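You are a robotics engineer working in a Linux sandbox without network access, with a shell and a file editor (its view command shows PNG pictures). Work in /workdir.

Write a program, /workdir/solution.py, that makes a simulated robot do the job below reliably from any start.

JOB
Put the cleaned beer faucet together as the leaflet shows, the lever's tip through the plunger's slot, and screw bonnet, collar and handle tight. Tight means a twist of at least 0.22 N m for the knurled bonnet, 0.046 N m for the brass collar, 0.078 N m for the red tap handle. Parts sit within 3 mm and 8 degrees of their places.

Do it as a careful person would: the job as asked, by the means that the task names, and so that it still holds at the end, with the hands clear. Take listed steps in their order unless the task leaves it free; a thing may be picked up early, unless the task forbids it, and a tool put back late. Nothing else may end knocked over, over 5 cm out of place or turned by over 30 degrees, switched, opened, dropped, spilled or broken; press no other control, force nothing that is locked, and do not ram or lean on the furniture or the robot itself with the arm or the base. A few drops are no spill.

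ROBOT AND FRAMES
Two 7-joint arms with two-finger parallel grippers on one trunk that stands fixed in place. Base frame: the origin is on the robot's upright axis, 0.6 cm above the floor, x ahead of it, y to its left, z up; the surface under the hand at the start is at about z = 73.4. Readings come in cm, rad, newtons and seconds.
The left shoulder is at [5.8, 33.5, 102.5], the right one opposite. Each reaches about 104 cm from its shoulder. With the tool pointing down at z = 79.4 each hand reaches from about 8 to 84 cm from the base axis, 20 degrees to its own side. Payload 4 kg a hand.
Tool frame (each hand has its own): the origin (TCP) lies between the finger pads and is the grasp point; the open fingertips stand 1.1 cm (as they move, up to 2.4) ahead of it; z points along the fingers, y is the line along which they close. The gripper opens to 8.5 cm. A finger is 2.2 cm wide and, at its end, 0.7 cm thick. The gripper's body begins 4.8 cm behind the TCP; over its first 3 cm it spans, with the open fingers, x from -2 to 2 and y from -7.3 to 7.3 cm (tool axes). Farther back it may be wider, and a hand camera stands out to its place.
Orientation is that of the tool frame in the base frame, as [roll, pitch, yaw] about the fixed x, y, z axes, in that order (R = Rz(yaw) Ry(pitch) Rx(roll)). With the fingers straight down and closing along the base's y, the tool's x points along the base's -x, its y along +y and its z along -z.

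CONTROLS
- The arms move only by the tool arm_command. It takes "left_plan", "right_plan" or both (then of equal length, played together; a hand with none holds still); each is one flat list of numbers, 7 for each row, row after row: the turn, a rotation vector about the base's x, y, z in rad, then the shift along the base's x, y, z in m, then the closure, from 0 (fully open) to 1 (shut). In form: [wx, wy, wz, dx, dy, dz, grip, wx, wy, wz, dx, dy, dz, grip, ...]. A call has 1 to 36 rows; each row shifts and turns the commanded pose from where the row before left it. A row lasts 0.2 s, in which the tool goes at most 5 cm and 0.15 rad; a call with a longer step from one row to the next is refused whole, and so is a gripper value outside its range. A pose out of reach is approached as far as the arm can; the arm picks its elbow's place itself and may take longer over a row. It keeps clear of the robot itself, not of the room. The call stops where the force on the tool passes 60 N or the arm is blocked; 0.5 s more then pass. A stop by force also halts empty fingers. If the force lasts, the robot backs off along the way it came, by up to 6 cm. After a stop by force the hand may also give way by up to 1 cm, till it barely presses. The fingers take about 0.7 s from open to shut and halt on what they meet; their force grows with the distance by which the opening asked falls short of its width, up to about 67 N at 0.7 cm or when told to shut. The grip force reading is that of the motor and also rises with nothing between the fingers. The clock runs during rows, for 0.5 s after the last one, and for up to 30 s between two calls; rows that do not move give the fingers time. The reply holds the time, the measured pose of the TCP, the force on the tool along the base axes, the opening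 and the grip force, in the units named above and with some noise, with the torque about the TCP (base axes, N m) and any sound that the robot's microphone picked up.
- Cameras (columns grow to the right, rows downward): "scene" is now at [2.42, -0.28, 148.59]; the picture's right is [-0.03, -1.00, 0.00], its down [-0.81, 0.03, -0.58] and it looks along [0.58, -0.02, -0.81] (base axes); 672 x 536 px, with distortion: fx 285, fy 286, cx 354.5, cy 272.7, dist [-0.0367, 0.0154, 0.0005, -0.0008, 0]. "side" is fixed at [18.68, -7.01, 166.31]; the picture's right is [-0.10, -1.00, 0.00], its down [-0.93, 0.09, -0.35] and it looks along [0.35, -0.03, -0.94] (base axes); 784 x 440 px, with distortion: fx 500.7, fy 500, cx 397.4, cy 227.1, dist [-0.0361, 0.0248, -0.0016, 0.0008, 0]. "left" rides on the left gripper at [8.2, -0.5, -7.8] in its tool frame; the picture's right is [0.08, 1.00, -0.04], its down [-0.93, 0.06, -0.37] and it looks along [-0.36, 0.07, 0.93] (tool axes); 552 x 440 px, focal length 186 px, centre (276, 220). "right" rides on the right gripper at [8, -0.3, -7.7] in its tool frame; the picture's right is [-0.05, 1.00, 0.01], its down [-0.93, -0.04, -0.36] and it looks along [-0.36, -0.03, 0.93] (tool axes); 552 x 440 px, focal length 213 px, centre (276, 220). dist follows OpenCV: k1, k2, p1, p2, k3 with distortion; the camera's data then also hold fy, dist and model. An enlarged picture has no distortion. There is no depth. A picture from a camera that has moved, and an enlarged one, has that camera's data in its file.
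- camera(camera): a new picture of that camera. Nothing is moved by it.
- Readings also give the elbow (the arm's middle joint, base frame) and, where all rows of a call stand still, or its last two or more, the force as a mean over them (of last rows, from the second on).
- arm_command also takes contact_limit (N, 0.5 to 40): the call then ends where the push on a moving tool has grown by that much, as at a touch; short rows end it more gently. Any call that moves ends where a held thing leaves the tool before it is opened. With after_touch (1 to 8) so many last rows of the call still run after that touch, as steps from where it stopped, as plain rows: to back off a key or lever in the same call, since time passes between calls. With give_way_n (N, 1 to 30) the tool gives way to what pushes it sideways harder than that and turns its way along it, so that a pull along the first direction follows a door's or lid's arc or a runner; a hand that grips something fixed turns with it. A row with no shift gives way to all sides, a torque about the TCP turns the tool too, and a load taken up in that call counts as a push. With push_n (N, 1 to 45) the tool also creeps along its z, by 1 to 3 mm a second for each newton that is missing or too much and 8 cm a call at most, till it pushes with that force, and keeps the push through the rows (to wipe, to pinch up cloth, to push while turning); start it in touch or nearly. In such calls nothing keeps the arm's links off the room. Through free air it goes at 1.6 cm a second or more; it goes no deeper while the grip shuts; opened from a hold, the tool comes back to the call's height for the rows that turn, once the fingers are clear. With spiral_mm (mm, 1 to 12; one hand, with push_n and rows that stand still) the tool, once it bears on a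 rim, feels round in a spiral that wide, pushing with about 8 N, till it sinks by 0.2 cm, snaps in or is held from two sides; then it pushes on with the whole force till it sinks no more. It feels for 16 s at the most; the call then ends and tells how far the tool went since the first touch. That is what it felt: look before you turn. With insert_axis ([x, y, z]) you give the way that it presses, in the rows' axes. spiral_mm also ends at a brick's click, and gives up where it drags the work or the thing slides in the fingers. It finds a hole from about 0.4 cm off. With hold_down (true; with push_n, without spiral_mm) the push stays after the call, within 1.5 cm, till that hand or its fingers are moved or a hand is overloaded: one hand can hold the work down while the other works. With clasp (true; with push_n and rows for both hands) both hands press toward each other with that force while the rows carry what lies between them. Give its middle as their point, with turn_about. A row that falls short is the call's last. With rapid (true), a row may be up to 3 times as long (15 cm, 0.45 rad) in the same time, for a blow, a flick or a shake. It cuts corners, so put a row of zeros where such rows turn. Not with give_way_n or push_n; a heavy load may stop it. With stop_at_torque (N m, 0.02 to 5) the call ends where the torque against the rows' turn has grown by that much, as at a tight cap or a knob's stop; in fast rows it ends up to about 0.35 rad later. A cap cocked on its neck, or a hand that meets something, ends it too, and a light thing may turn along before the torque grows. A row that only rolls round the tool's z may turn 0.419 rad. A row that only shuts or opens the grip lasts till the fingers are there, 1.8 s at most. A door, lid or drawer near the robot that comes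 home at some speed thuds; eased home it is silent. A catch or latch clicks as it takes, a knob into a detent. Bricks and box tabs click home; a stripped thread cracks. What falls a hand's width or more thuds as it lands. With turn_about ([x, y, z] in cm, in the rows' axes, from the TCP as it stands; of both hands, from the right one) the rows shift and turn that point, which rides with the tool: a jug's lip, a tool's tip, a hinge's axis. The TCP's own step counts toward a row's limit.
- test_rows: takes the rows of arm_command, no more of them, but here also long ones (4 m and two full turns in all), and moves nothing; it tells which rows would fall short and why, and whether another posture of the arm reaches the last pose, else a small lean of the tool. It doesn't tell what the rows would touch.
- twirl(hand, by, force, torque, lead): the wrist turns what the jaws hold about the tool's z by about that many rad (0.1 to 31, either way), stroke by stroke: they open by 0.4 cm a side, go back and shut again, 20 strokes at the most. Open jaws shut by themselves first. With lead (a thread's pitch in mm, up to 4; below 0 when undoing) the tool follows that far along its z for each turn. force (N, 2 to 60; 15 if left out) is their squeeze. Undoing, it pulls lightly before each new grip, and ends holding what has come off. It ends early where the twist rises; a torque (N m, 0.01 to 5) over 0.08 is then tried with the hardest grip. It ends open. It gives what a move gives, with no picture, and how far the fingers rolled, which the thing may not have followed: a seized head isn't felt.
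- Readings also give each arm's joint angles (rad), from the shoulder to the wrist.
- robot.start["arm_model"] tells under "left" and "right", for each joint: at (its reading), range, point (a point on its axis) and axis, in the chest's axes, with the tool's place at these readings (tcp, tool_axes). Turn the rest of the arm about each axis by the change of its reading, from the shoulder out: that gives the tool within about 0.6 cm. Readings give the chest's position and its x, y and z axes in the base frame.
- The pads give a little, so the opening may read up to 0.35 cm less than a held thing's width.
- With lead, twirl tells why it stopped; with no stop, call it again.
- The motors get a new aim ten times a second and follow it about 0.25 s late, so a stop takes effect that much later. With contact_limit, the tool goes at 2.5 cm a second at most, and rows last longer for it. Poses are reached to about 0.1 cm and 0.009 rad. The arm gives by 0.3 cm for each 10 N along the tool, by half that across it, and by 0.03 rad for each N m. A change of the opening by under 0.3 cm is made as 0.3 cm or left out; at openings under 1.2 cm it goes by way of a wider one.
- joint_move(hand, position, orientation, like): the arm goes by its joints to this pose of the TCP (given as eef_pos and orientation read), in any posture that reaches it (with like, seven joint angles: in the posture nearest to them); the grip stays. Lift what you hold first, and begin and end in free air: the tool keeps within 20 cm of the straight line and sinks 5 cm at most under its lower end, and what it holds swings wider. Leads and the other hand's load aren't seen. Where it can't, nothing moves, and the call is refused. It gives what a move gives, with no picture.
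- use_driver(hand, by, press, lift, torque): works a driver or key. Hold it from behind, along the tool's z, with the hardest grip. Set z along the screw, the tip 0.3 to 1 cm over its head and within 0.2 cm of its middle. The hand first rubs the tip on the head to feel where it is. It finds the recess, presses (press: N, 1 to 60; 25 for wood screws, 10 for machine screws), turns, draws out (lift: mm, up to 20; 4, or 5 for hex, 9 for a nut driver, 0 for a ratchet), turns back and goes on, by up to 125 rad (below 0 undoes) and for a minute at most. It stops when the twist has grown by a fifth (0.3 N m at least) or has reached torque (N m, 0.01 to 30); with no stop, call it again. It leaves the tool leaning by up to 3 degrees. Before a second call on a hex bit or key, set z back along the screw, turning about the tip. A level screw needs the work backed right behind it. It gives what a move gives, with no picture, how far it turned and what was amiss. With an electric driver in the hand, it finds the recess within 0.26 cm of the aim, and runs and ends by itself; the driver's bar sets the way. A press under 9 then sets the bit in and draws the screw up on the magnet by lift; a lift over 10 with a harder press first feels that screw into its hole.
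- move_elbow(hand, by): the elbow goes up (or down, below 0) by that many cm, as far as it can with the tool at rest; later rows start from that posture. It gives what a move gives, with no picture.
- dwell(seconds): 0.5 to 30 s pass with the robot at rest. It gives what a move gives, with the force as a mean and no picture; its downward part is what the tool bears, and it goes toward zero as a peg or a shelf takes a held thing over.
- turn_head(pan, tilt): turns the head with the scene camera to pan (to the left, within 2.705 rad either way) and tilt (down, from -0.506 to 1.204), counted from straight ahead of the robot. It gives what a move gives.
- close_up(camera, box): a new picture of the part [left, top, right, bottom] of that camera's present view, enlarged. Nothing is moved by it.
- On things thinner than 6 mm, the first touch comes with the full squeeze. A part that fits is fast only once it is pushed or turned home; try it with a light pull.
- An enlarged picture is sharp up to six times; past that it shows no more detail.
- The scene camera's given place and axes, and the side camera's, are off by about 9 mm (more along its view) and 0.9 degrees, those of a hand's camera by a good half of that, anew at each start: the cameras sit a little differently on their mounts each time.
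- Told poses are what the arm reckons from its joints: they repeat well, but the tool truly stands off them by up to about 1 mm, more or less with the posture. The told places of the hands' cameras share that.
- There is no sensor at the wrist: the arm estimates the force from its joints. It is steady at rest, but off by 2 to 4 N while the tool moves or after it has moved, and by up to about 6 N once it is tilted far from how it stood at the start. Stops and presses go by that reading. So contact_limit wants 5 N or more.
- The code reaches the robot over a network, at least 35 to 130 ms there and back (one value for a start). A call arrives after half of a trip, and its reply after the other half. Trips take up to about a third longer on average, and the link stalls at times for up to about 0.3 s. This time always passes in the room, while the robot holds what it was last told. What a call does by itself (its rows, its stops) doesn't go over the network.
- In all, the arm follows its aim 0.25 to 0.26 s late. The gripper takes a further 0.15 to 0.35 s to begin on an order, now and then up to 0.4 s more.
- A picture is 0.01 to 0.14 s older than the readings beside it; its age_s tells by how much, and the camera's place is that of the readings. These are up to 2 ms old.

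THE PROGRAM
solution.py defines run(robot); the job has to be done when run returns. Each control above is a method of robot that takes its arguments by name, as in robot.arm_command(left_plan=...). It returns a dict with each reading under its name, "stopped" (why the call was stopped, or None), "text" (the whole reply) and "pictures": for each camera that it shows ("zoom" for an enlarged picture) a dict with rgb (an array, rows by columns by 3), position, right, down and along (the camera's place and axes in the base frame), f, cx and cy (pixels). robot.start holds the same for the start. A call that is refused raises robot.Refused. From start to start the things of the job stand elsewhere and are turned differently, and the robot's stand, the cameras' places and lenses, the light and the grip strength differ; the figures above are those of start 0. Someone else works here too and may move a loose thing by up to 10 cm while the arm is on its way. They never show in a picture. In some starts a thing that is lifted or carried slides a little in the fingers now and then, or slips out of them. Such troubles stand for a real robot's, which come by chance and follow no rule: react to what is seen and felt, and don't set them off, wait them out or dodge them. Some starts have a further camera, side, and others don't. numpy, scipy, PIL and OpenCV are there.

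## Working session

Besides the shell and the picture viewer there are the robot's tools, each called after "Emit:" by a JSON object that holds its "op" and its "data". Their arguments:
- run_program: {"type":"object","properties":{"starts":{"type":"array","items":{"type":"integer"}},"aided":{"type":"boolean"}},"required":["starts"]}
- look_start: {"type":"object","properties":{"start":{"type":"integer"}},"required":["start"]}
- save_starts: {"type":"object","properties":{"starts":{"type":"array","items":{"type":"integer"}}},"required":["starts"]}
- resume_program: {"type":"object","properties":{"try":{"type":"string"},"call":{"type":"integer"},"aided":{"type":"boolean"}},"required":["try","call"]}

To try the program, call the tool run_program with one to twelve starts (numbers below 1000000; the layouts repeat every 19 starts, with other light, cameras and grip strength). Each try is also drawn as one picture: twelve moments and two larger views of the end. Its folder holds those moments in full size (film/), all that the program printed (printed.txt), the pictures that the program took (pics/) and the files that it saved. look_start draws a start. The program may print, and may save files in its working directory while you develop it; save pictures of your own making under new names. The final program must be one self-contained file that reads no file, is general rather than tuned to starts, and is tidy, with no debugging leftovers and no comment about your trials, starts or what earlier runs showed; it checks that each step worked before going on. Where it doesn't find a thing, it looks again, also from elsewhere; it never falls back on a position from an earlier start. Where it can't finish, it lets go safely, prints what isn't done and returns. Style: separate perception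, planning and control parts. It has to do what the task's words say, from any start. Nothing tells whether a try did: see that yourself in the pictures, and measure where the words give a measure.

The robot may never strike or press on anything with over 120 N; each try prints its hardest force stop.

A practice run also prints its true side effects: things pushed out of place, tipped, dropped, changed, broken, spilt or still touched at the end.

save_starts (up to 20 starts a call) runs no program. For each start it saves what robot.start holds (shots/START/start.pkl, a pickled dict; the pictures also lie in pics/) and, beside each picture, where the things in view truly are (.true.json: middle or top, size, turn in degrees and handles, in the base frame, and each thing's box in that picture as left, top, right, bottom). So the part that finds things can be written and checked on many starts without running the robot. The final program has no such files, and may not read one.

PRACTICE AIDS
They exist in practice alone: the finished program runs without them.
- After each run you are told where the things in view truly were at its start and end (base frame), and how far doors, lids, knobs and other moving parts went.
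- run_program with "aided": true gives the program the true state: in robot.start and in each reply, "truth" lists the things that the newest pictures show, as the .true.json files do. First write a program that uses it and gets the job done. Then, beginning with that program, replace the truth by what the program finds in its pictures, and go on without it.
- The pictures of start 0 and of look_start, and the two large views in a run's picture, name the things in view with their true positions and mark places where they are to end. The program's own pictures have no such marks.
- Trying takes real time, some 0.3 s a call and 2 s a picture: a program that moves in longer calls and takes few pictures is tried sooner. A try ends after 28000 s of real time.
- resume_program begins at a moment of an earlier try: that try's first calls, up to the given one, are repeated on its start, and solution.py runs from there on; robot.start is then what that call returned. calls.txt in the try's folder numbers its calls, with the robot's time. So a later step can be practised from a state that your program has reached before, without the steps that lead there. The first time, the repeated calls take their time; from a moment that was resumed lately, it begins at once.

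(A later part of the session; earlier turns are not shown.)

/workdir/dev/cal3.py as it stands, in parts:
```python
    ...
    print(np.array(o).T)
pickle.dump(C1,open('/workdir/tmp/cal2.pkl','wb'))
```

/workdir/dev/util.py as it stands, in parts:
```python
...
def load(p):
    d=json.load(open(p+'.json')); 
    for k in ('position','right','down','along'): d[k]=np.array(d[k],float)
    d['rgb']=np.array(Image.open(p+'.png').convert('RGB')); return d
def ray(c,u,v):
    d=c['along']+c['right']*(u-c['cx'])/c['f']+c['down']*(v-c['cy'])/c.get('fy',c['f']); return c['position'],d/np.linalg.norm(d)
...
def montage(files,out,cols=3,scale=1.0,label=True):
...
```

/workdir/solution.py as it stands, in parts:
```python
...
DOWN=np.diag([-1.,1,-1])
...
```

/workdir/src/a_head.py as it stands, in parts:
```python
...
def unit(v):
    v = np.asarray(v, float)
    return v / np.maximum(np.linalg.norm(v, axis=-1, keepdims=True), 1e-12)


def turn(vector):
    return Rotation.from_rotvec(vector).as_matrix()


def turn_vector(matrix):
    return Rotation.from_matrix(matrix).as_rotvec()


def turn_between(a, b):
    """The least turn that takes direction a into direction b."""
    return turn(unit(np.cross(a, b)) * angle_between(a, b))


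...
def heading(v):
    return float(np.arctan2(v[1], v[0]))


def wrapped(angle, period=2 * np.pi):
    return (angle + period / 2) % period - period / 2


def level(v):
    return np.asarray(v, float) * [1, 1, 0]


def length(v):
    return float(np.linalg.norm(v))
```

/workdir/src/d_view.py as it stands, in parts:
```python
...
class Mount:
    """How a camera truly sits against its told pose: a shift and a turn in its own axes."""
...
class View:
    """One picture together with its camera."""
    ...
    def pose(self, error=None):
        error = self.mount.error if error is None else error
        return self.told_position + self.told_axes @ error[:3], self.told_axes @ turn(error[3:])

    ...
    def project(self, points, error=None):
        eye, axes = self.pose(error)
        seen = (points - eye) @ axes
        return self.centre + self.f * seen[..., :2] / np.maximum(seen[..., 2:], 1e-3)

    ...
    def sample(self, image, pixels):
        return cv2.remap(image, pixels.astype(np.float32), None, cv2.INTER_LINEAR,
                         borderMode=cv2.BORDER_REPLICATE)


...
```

```bash
cd /workdir; cat > dev/meas0.py <<'EOF'
from fitlib import *
from functools import lru_cache
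C2=pickle.load(open('/workdir/tmp/cal2.pkl','rb')); M={s:Mount() for s in C2}
for s in M: M[s].error=C2[s]['e']
def V(run,i,side): return View(load(glob.glob(f'/workdir/runs/{run:03d}*/pics/{i:03d}_*.png')[0][:-4]),M[side])
def rect(v,o,axis,zr,rr,k=130):
    axis=unit(axis); side=unit(np.cross(axis,v.eye-o))
    zz,ss=np.meshgrid(np.arange(zr[0],zr[1],1/k),np.arange(-rr,rr,1/k))
    im=v.sample(v.rgb,v.project(o+zz[...,None]*axis+ss[...,None]*side)).copy()
    im=(255*(im/255.)**.7).astype(np.uint8)
    for z in np.arange(np.ceil(zr[0]*2)/2,zr[1],.5):
        u=int(round((z-zr[0])*k)); im[::3,min(u,im.shape[1]-1)]=(0,255,255); cv2.putText(im,'%g'%z,(u+2,12),0,.4,(0,0,255))
    for r in np.arange(-int(rr*2)/2,rr,.5):
        im[min(int(round((r+rr)*k)),im.shape[0]-1),::3]=(0,255,255)
    return im
def tri(pairs):
    A=np.zeros((3,3));b=np.zeros(3)
    for v,p in pairs:
        d=v.ray(p); Mx=np.eye(3)-np.outer(d,d);A+=Mx;b+=Mx@v.eye
    return np.linalg.solve(A,b)
EOF
cat > dev/meas1.py <<'EOF'
from meas0 import *
a=np.radians(-103); ax=np.array([np.cos(a),np.sin(a),0])
ims=[rect(V(4,5,'right'),np.array([59.72,-33.62,75.78]),ax,(-3.5,3.5),1.6)]
v14,v15,v31,v32=[V(4,i,'right') for i in (14,15,31,32)]
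N=tri([(v14,(808-552,668-440)),(v31,(266,1108-880))]); print('neck',N)
S=[tri([(v15,(1245-1104,591-440)),(v32,(747-552,1089-880))]),tri([(v15,(1484-1104,577-440)),(v32,(935-552,977-880))])]; print(S)
P=[tri([(v15,(1223-1104,570-440)),(v32,(723-552,1081-880))]),tri([(v15,(1507-1104,553-440)),(v32,(943-552,947-880))]),tri([(v15,(1504-1104,718-440)),(v32,(1015-552,1105-880))]),tri([(v15,(1243-1104,730-440)),(v32,(807-552,1216-880))])]; print(np.array(P))
fa=unit(level(P[0]-P[1]+P[3]-P[2])); print(fa,np.degrees(heading(fa)))
ims.append(rect(v31,N-[0,0,2.6],fa,(-4,3.6),1.6))
ims.append(rect(v14,N-[0,0,2.6],fa,(-4,3.6),1.6))
ims.append(rect(V(4,36,'right'),N,Z,(-4,1),1.6))
LOG=pickle.load(open('/workdir/runs/005_start0/log_parts.pkl','rb'))
for l in LOG:
    if l['tag'] in('side ball lever','side red tap handle','under knurled bonnet'):
        p,o,w=l['other']['left']; R=Rotation.from_euler('xyz',o).as_matrix(); print(l['tag'],p,R[:,2])
        if 'lever' in l['tag']: ims.append(rect(View(l['pic'],M['right']),np.array([50.1,5.9,94.88]),-R[:,2],(-3.5,3.5),1.6))
ims.append(rect(V(4,53,'left'),np.array([49.7,18.8,74.14]),Z,(-1.5,9.5),1.6,90))
montage(ims,'/workdir/tmp/m.png',2,1)
EOF
cd dev; python3 meas1.py
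```

```text
neck [ 56.957 -12.9    83.489]
[array([ 54.497, -17.499,  74.304]), array([54.403, -8.439, 74.278])]
[[ 53.711 -18.315  74.033]
 [ 53.582  -7.63   74.158]
 [ 60.281  -7.568  74.272]
 [ 60.457 -18.285  74.005]]
[ 0.014 -1.    -0.   ] -89.18400130227256
side ball lever [50.05, 9.88, 94.86] [ 0.001 -1.    -0.003]
under knurled bonnet [46.62, 12.58, 94.94] [ 0.009 -0.44  -0.898]
side red tap handle [49.04, 14.54, 94.69] [-0.057 -0.606 -0.793]
```

View /workdir/tmp/m.png

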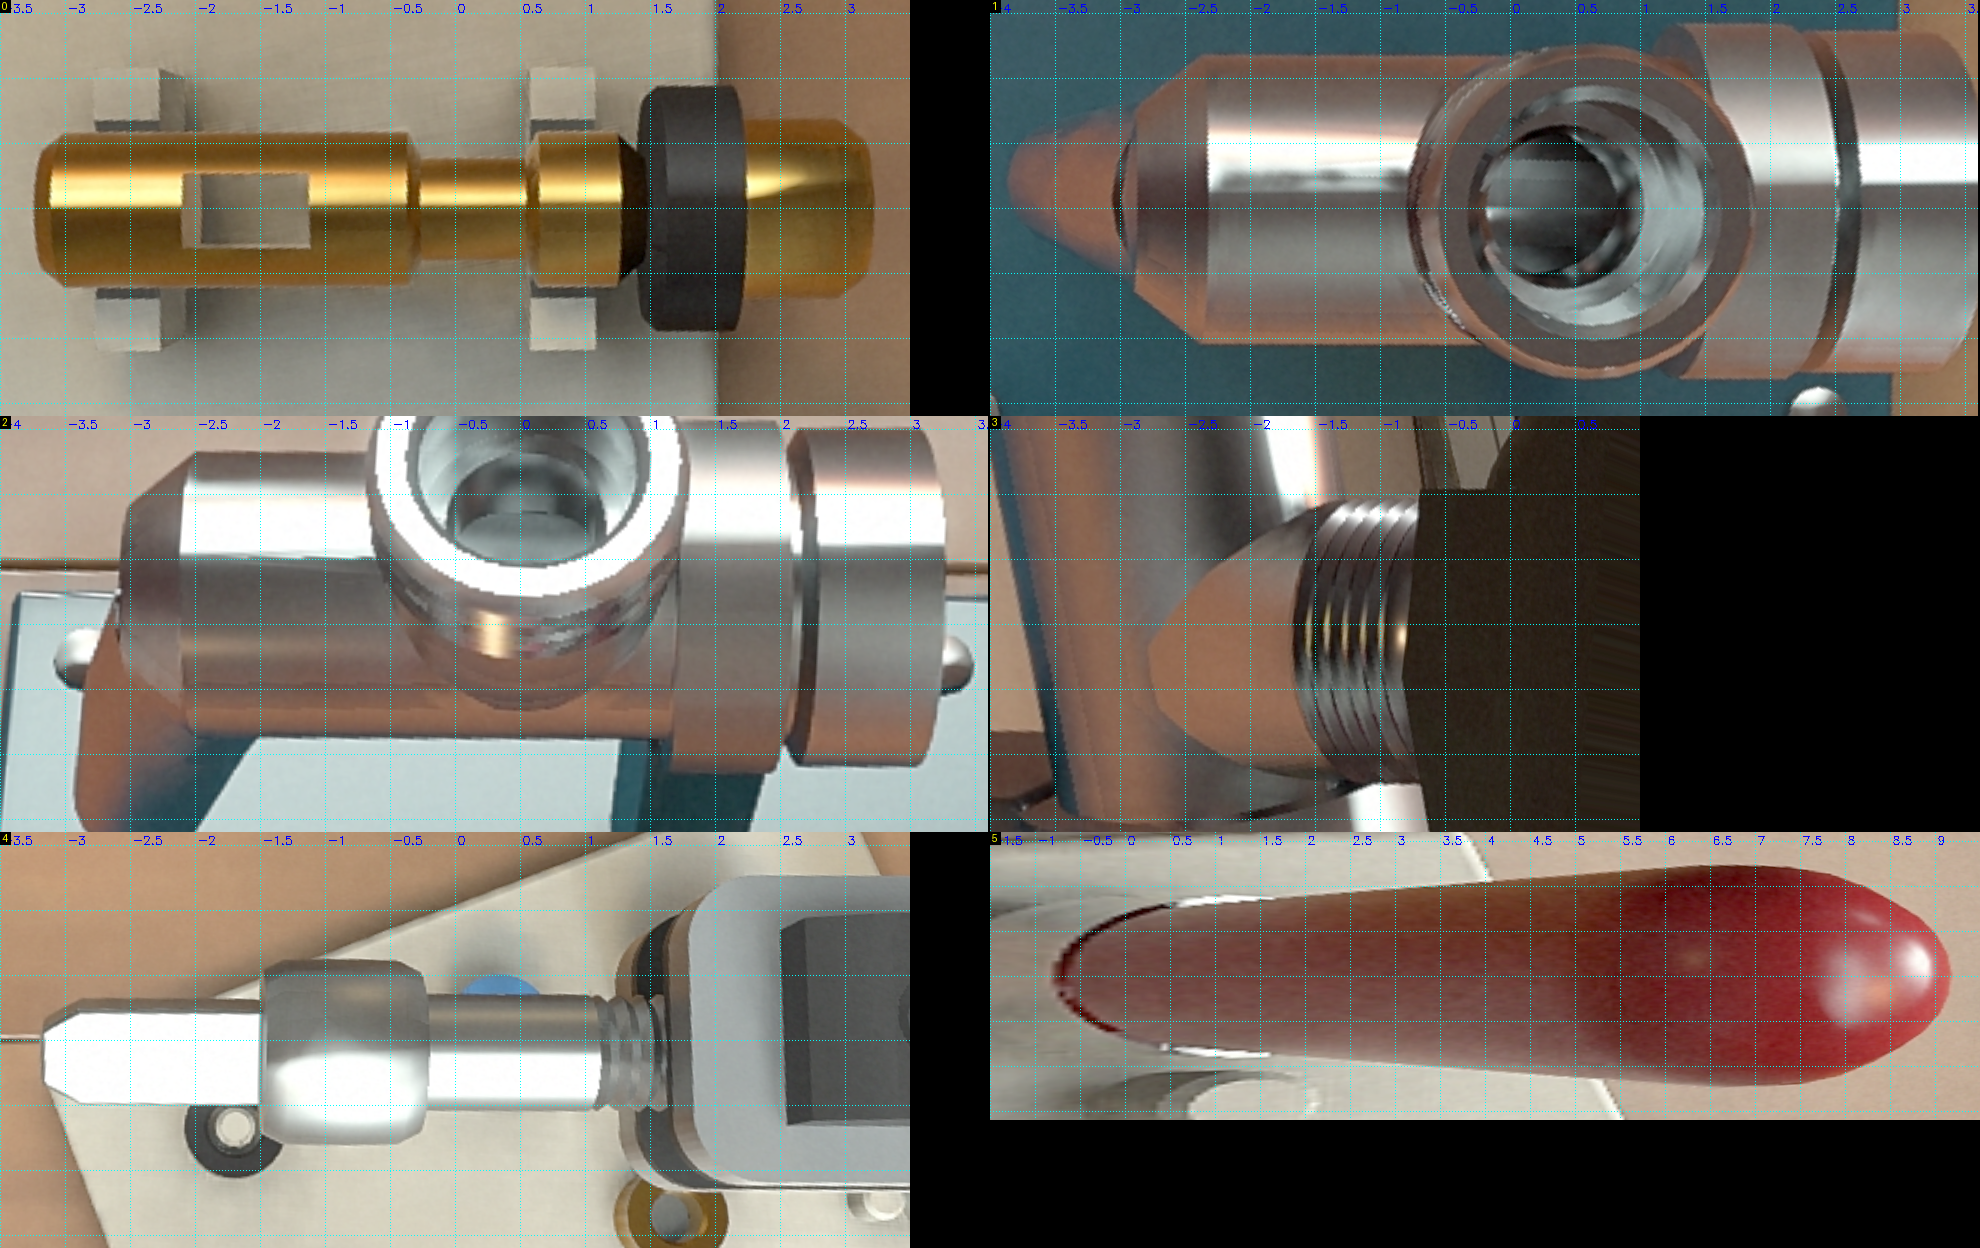

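```bash
cd /workdir; ls . src dev; python3 - <<'EOF'
import json,glob,numpy as np
np.set_printoptions(precision=2,suppress=True,linewidth=200)
for s in range(19):
    th={}
    for f in glob.glob(f'shots/{s}/pics/*.true.json'):
        for t in json.load(open(f))['things']: th[t['name']]=t
    b=th['drying board']; a=np.radians(b['yaw']); R=np.array([[np.cos(a),-np.sin(a)],[np.sin(a),np.cos(a)]]); k=b['size'][0]/16.9
    print(s,round(k,3),*[(np.array(th[n]['centre'][:2])-b['centre'][:2])@R/k for n in ('ball lever','black ball washer','blue friction washer','knurled bonnet','brass collar','red tap handle')])
EOF
cat > src/k_arm.py <<'EOF'
# ======================================================================================
# Control: one arm with its camera
# ======================================================================================

class Setback(Exception):
    """A step did not work out; it may be tried again."""


class Arm:
    OPEN = 8.5

    def __init__(self, robot, side):
        self.robot, self.side = robot, side
        self.sign = 1 if side == "left" else -1
        self.shoulder = np.array(robot.start["chest position"]) + [5.8, 33.5 * self.sign, 0]
        self.mount = Mount()
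        self._read(robot.start)
        self.opening = min(self.width, self.OPEN)
        self.camera_seats = []
        picture = robot.start.get("pictures", {}).get(side)
        self._view(picture or robot.camera(camera=side)["pictures"][side])

    # ---- readings

    def _read(self, reply):
        def reading(name):
            return np.array(reply[f"{self.side}_{name}"], float)

        self.reply = reply
        self.position = reading("eef_pos")
        self.axes = Rotation.from_euler("xyz", reading("orientation")).as_matrix()
        self.force = reading("mean force" if f"{self.side}_mean force" in reply else "force")
        self.moment, self.joints = reading("moment"), reading("joint angles")
        self.width, self.squeeze = float(reading("width")), float(reading("gripper_force"))
        return reply

    def call(self, control, **arguments):
        reply = self._read(getattr(self.robot, control)(**arguments))
        trace(self, control, arguments)  # DEV
        return reply

    # ---- camera

    def _view(self, picture):
        view = View(picture, self.mount)
        self.camera_seats.append(self.axes.T @ np.c_[view.told_axes, view.told_position - self.position])
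        seat = np.median(self.camera_seats, axis=0)
        self.camera_axes, self.camera_place = Rotation.from_matrix(seat[:, :3]).as_matrix(), seat[:, 3]
        view.width = self.width
        keep(self, view, picture)  # DEV
        return view

    def tool_in(self, view):
        """The tool's pose at the moment of a picture."""
        axes = view.told_axes @ self.camera_axes.T
        return view.told_position - axes @ self.camera_place, axes

    def look(self, point, span):
        """An enlarged picture that shows at least `span` cm round the point."""
        first = self.robot.start_lens[self.side]
        seen = ((point - self.position) @ self.axes - self.camera_place) @ self.camera_axes
        seen = (seen - self.mount.error[:3]) @ turn(self.mount.error[3:])
        reply = self.robot.close_up(camera=self.side, box=zoom_box(self.lens, seen, span))
        return self._view(reply["pictures"]["zoom"])

    # ---- moves

    def split(self, axes):
        """An orientation as a lean off the vertical and a yaw within the wrist's range."""
        lean = turn_between(-Z, axes[:, 2])
        yaw = heading(-(lean.T @ axes)[:, 0])
        return np.r_[turn_vector(lean), wrapped(yaw - 1.6 * self.sign) + 1.6 * self.sign]

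    def rows(self, stations, step):
        """Rows that lead from the present pose through the given (position, axes) stations."""
        rows, position, axes = [], self.position, self.axes
        for goal, goal_axes in stations:
            start, end = self.split(axes), self.split(goal_axes)
            swing = length((end - start)[:3]) + abs(end[3] - start[3])
            count = int(np.ceil(max(length(goal - position) / step, swing / 0.14, 1)))
            for k in range(1, count + 1):
                between = start + (end - start) * k / count
                following = turn(between[:3]) @ pointing_down(between[3])
                rows.append(np.r_[turn_vector(following @ axes.T), (goal - position) / count / 100])
                axes = following
            position = goal
        return rows

    def play(self, rows, **options):
        closure = float(np.clip(1 - self.opening / self.OPEN, 0, 1))
        for first in range(0, len(rows), 36):
            plan = [float(v) for row in rows[first:first + 36] for v in (*row, closure)]
            reply = self.call("arm_command", **{f"{self.side}_plan": plan}, **options)
            if reply["stopped"]:
                break
        return reply

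    def rest(self, rows=2, **options):
        return self.play([np.zeros(6)] * rows, **options)

    def follow(self, stations, step=4.5, rest=0):
        """Go through stations in free air."""
        reply = self.play(self.rows(stations, step) + [np.zeros(6)] * rest)
        goal, axes = stations[-1]
        if reply["stopped"]:
            raise Setback(reply["stopped"])
        if length(goal - self.position) > 0.8 or length(turn_vector(axes @ self.axes.T)) > 0.06:
            raise Setback(f"the {self.side} hand fell short of its goal")

    def move(self, position, axes=None, step=4.5, rest=0):
        self.follow([(np.array(position, float), self.axes if axes is None else axes)], step, rest)

    def settle(self, position, axes, tolerance=0.025):
        """Take out what is left of the pose error after a move."""
        for _ in range(4):
            shift, spin = position - self.position, turn_vector(axes @ self.axes.T)
            if length(shift) < tolerance and length(spin) < 0.006:
                return
            self.play(self.rows([(position, axes)], 1.0) + [np.zeros(6)])

    def shift(self, by, step=0.5, rest=0, **options):
        count = int(np.ceil(max(length(by) / step, 1)))
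        return self.play([np.r_[0, 0, 0, np.asarray(by) / count / 100]] * count
                         + [np.zeros(6)] * rest, **options)

    def jaws(self, opening, rest=2):
        self.opening = opening
        self.rest(rest)


def pointing_down(yaw):
    return turn(Z * yaw) @ DOWN


def zoom_box(lens, seen, span):
    """The part of a camera's view that holds `span` cm round a point given in its axes."""
    f, centre, size = lens
    middle = centre + f * seen[:2] / seen[2]
    zoom = np.clip(size[1] * seen[2] ** 2 / (2 * span * f * length(seen)), 1.05, 6)
    half = size / zoom / 2
    middle = np.clip(middle, half, size - half)
    return [float(v) for v in (*(middle - half), *(middle + half))]


def lens_of(picture):
    return picture["f"], np.array([picture["cx"], picture["cy"]]), np.array(np.shape(picture["rgb"])[1::-1])


class Head:
    """The scene camera on the head."""

    def __init__(self, robot):
        self.robot, self.mount = robot, Mount()
        robot.turn_head(pan=0.0, tilt=0.9)
        self.picture = robot.camera(camera="scene")["pictures"]["scene"]

    def look(self, point, span):
        eye, axes = View(self.picture, self.mount).pose()
        box = zoom_box(lens_of(self.picture), (point - eye) @ axes, span)
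        picture = self.robot.close_up(camera="scene", box=box)["pictures"]["zoom"]
        view = View(picture, self.mount)
        keep(None, view, picture)  # DEV
        return view


EOF
python3 - <<'EOF'
s=open('/workdir/src/k_arm.py').read()
s=s.replace('''        picture = robot.start.get("pictures", {}).get(side)
        self._view(picture or robot.camera(camera=side)["pictures"][side])
''','''        picture = robot.start["pictures"].get(side) or robot.camera(camera=side)["pictures"][side]
        self.lens = lens_of(picture)
        self._view(picture)
''').replace("        first = self.robot.start_lens[self.side]\n","")
open('/workdir/src/k_arm.py','w').write(s)
EOF
cat > dev/hooks.py <<'EOF'

import pickle
np.set_printoptions(precision=3, suppress=True, linewidth=220)
KEPT=[]; TAG=['']; TRUTH={}
SKIP=('t:','left_','right_','chest','head pan','left joints','right joints')
def trace(arm, control, a):
    r=arm.reply
    for t in r.get('truth',[]) or []: TRUTH[t['name']]=t
    extra=' | '.join(l for l in r['text'].split('\n') if not l.startswith(SKIP))
    opts={k:(np.round(v,3).tolist() if not isinstance(v,(str,bool)) else v) for k,v in a.items() if not k.endswith('_plan') and k!='hand'}
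    plan=a.get(arm.side+'_plan'); d=''
    if plan: P=np.reshape(plan,(-1,7)); d='n%d d%s'%(len(P),np.round(P[:,3:6].sum(0)*100,2))
    s=arm.split(arm.axes)
    print(f"  [{r['t']:.1f}] {arm.side[0]} {control if control!='arm_command' else ''} {d} {opts or ''} p{np.round(arm.position,2)} lean{np.round(s[:2],3)} yaw{s[3]:.3f} f{np.round(arm.force,1)} mz{arm.moment[2]:.2f} w{arm.width} g{arm.squeeze} {extra}")
def keep(arm, view, picture):
    d={k:v for k,v in picture.items() if k!='rgb'}
    KEPT.append(dict(pic=d,tag=TAG[0],side=arm.side if arm else 'scene',p=arm.position if arm else None,R=arm.axes if arm else None,w=arm.width if arm else None,e=view.mount.error.copy(),sum=int(view.rgb.sum()),truth=dict(TRUTH)))
    view.number=len(KEPT)-1
def dump(): pickle.dump(KEPT,open('kept.pkl','wb'))
def tag(t): TAG[0]=t; print('##',t)
def true(name):
    t=TRUTH.get(name); print('   TRUE',name,t and (t['centre'],t['yaw'],t['tilt'],t['foot_top_z'],{k:v for k,v in t.items() if k not in('name','centre','yaw','tilt','foot_top_z','size','box')})); return t
EOF
cat > dev/e3.py <<'EOF'
def run(robot):
    L,R=Arm(robot,'left'),Arm(robot,'right')
    for a in (L,R):
        a.move([36,a.sign*24,90],DOWN,rest=2); tag('fingers')
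        for w in (8.5,2.0):
            if w<8: a.jaws(w,3)
            for sg in ((-1,1) if w>3 else (0,)): a.look(a.position+a.axes@[0.3,sg*(w/2+.3),(-.9 if w>3 else .3)],2.5)
        a.move([30,a.sign*46,100],DOWN)
    H=Head(robot); tag('survey')
    for y in (27,-27): H.look(np.array([57,y,74.]),23)
    tag('leaflet'); H.look(np.array([88,(robot.start['left_eef_pos'][1]+robot.start['right_eef_pos'][1])/2-10,86.]),28)
    dump()
EOF
cat > dev/mk.sh <<'EOF'
#!/bin/bash
cd /workdir; cat src/[a-z]_*.py dev/hooks.py "$@" > solution.py; python3 -m py_compile solution.py; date
EOF
chmod +x dev/mk.sh; dev/mk.sh dev/e3.py
```

```text
.:
dev
layouts.txt
pics
runs
shots
solution.py
src
start0
tmp

dev:
base.py
cal1.py
cal2.py
cal3.py
e1.py
e2.py
fitlib.py
m.py
meas0.py
meas1.py
util.py

src:
a_head.py
b_solids.py
d_view.py
0 1.0 [5.38 2.86] [ 5.48 -2.75] [ 0.1  -2.82] [-3.89 -2.04] [-1.7   1.72] [-6.99  3.  ]
1 0.959 [5.46 2.77] [ 5.41 -2.64] [ 0.02 -2.74] [-4.33 -4.67] [-1.46  2.32] [-6.46  1.88]
2 1.006 [5.45 2.77] [ 5.53 -2.81] [ 0.14 -2.78] [-4.48 -3.58] [-2.01  2.42] [-7.6   1.33]
3 1.018 [5.44 2.8 ] [ 5.54 -2.89] [ 0.05 -2.64] [-6.02 -1.7 ] [-1.34  1.3 ] [-5.47  2.82]
4 1.071 [5.5  2.86] [ 5.46 -2.82] [ 0.15 -2.72] [-5.5  -4.08] [1.65 3.29] [-6.98  2.3 ]
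5 0.964 [5.45 2.81] [ 5.55 -2.76] [ 0.12 -2.71] [-3.77 -2.27] [0.77 2.29] [-4.15  2.42]
6 1.059 [5.43 2.72] [-0.15 -2.75] [ 5.35 -2.74] [-4.13 -4.17] [-0.79  1.17] [-7.88  3.21]
7 0.941 [5.46 2.72] [ 5.55 -2.7 ] [-0.04 -2.63] [-4.86 -3.76] [2.32 2.9 ] [-6.92  4.16]
8 1.053 [4.93 3.83] [ 5.41 -2.88] [-0.12 -2.58] [-6.85 -2.57] [-0.7   3.48] [-4.29  1.45]
9 1.065 [5.48 2.79] [ 5.56 -2.7 ] [-0.01 -2.84] [-3.53 -2.83] [0.33 0.68] [-3.32  3.08]
10 0.935 [5.56 2.84] [ 0.1  -2.85] [ 5.36 -2.68] [-5.83 -3.66] [2.48 3.77] [-5.18  4.17]
11 1.083 [5.48 2.77] [ 5.48 -2.93] [-0.08 -2.78] [-4.02 -2.73] [-0.89  1.82] [-7.11  2.95]
12 0.953 [5.56 2.81] [ 5.38 -2.88] [-0.   -2.92] [-6.2  -4.07] [-0.51  3.96] [-3.25  1.45]
13 1.047 [5.44 2.83] [ 5.37 -2.83] [ 0.02 -2.91] [-4.89 -1.37] [2.66 2.23] [-5.54  2.73]
14 1.041 [4.87 1.26] [ 5.4  -2.84] [-0.09 -2.71] [-4.03 -2.58] [-2.49  2.67] [-7.25  2.43]
15 1.0 [5.45 2.81] [ 5.45 -2.8 ] [ 0.15 -2.7 ] [-5.33 -1.81] [1.35 2.98] [-5.43  4.  ]
16 0.994 [6.92 2.19] [ 5.32 -2.79] [ 0.04 -2.67] [-5.99 -3.79] [-0.81  1.66] [-6.45  3.82]
17 1.012 [5.46 2.77] [ 5.43 -2.69] [ 0.03 -2.93] [-4.73 -4.03] [-0.05  1.78] [-5.51  2.74]
18 0.982 [5.48 2.69] [ 5.35 -2.73] [-0.02 -2.96] [-6.4  -3.14] [-1.03  1.78] [-5.07  4.18]
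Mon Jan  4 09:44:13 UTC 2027
```

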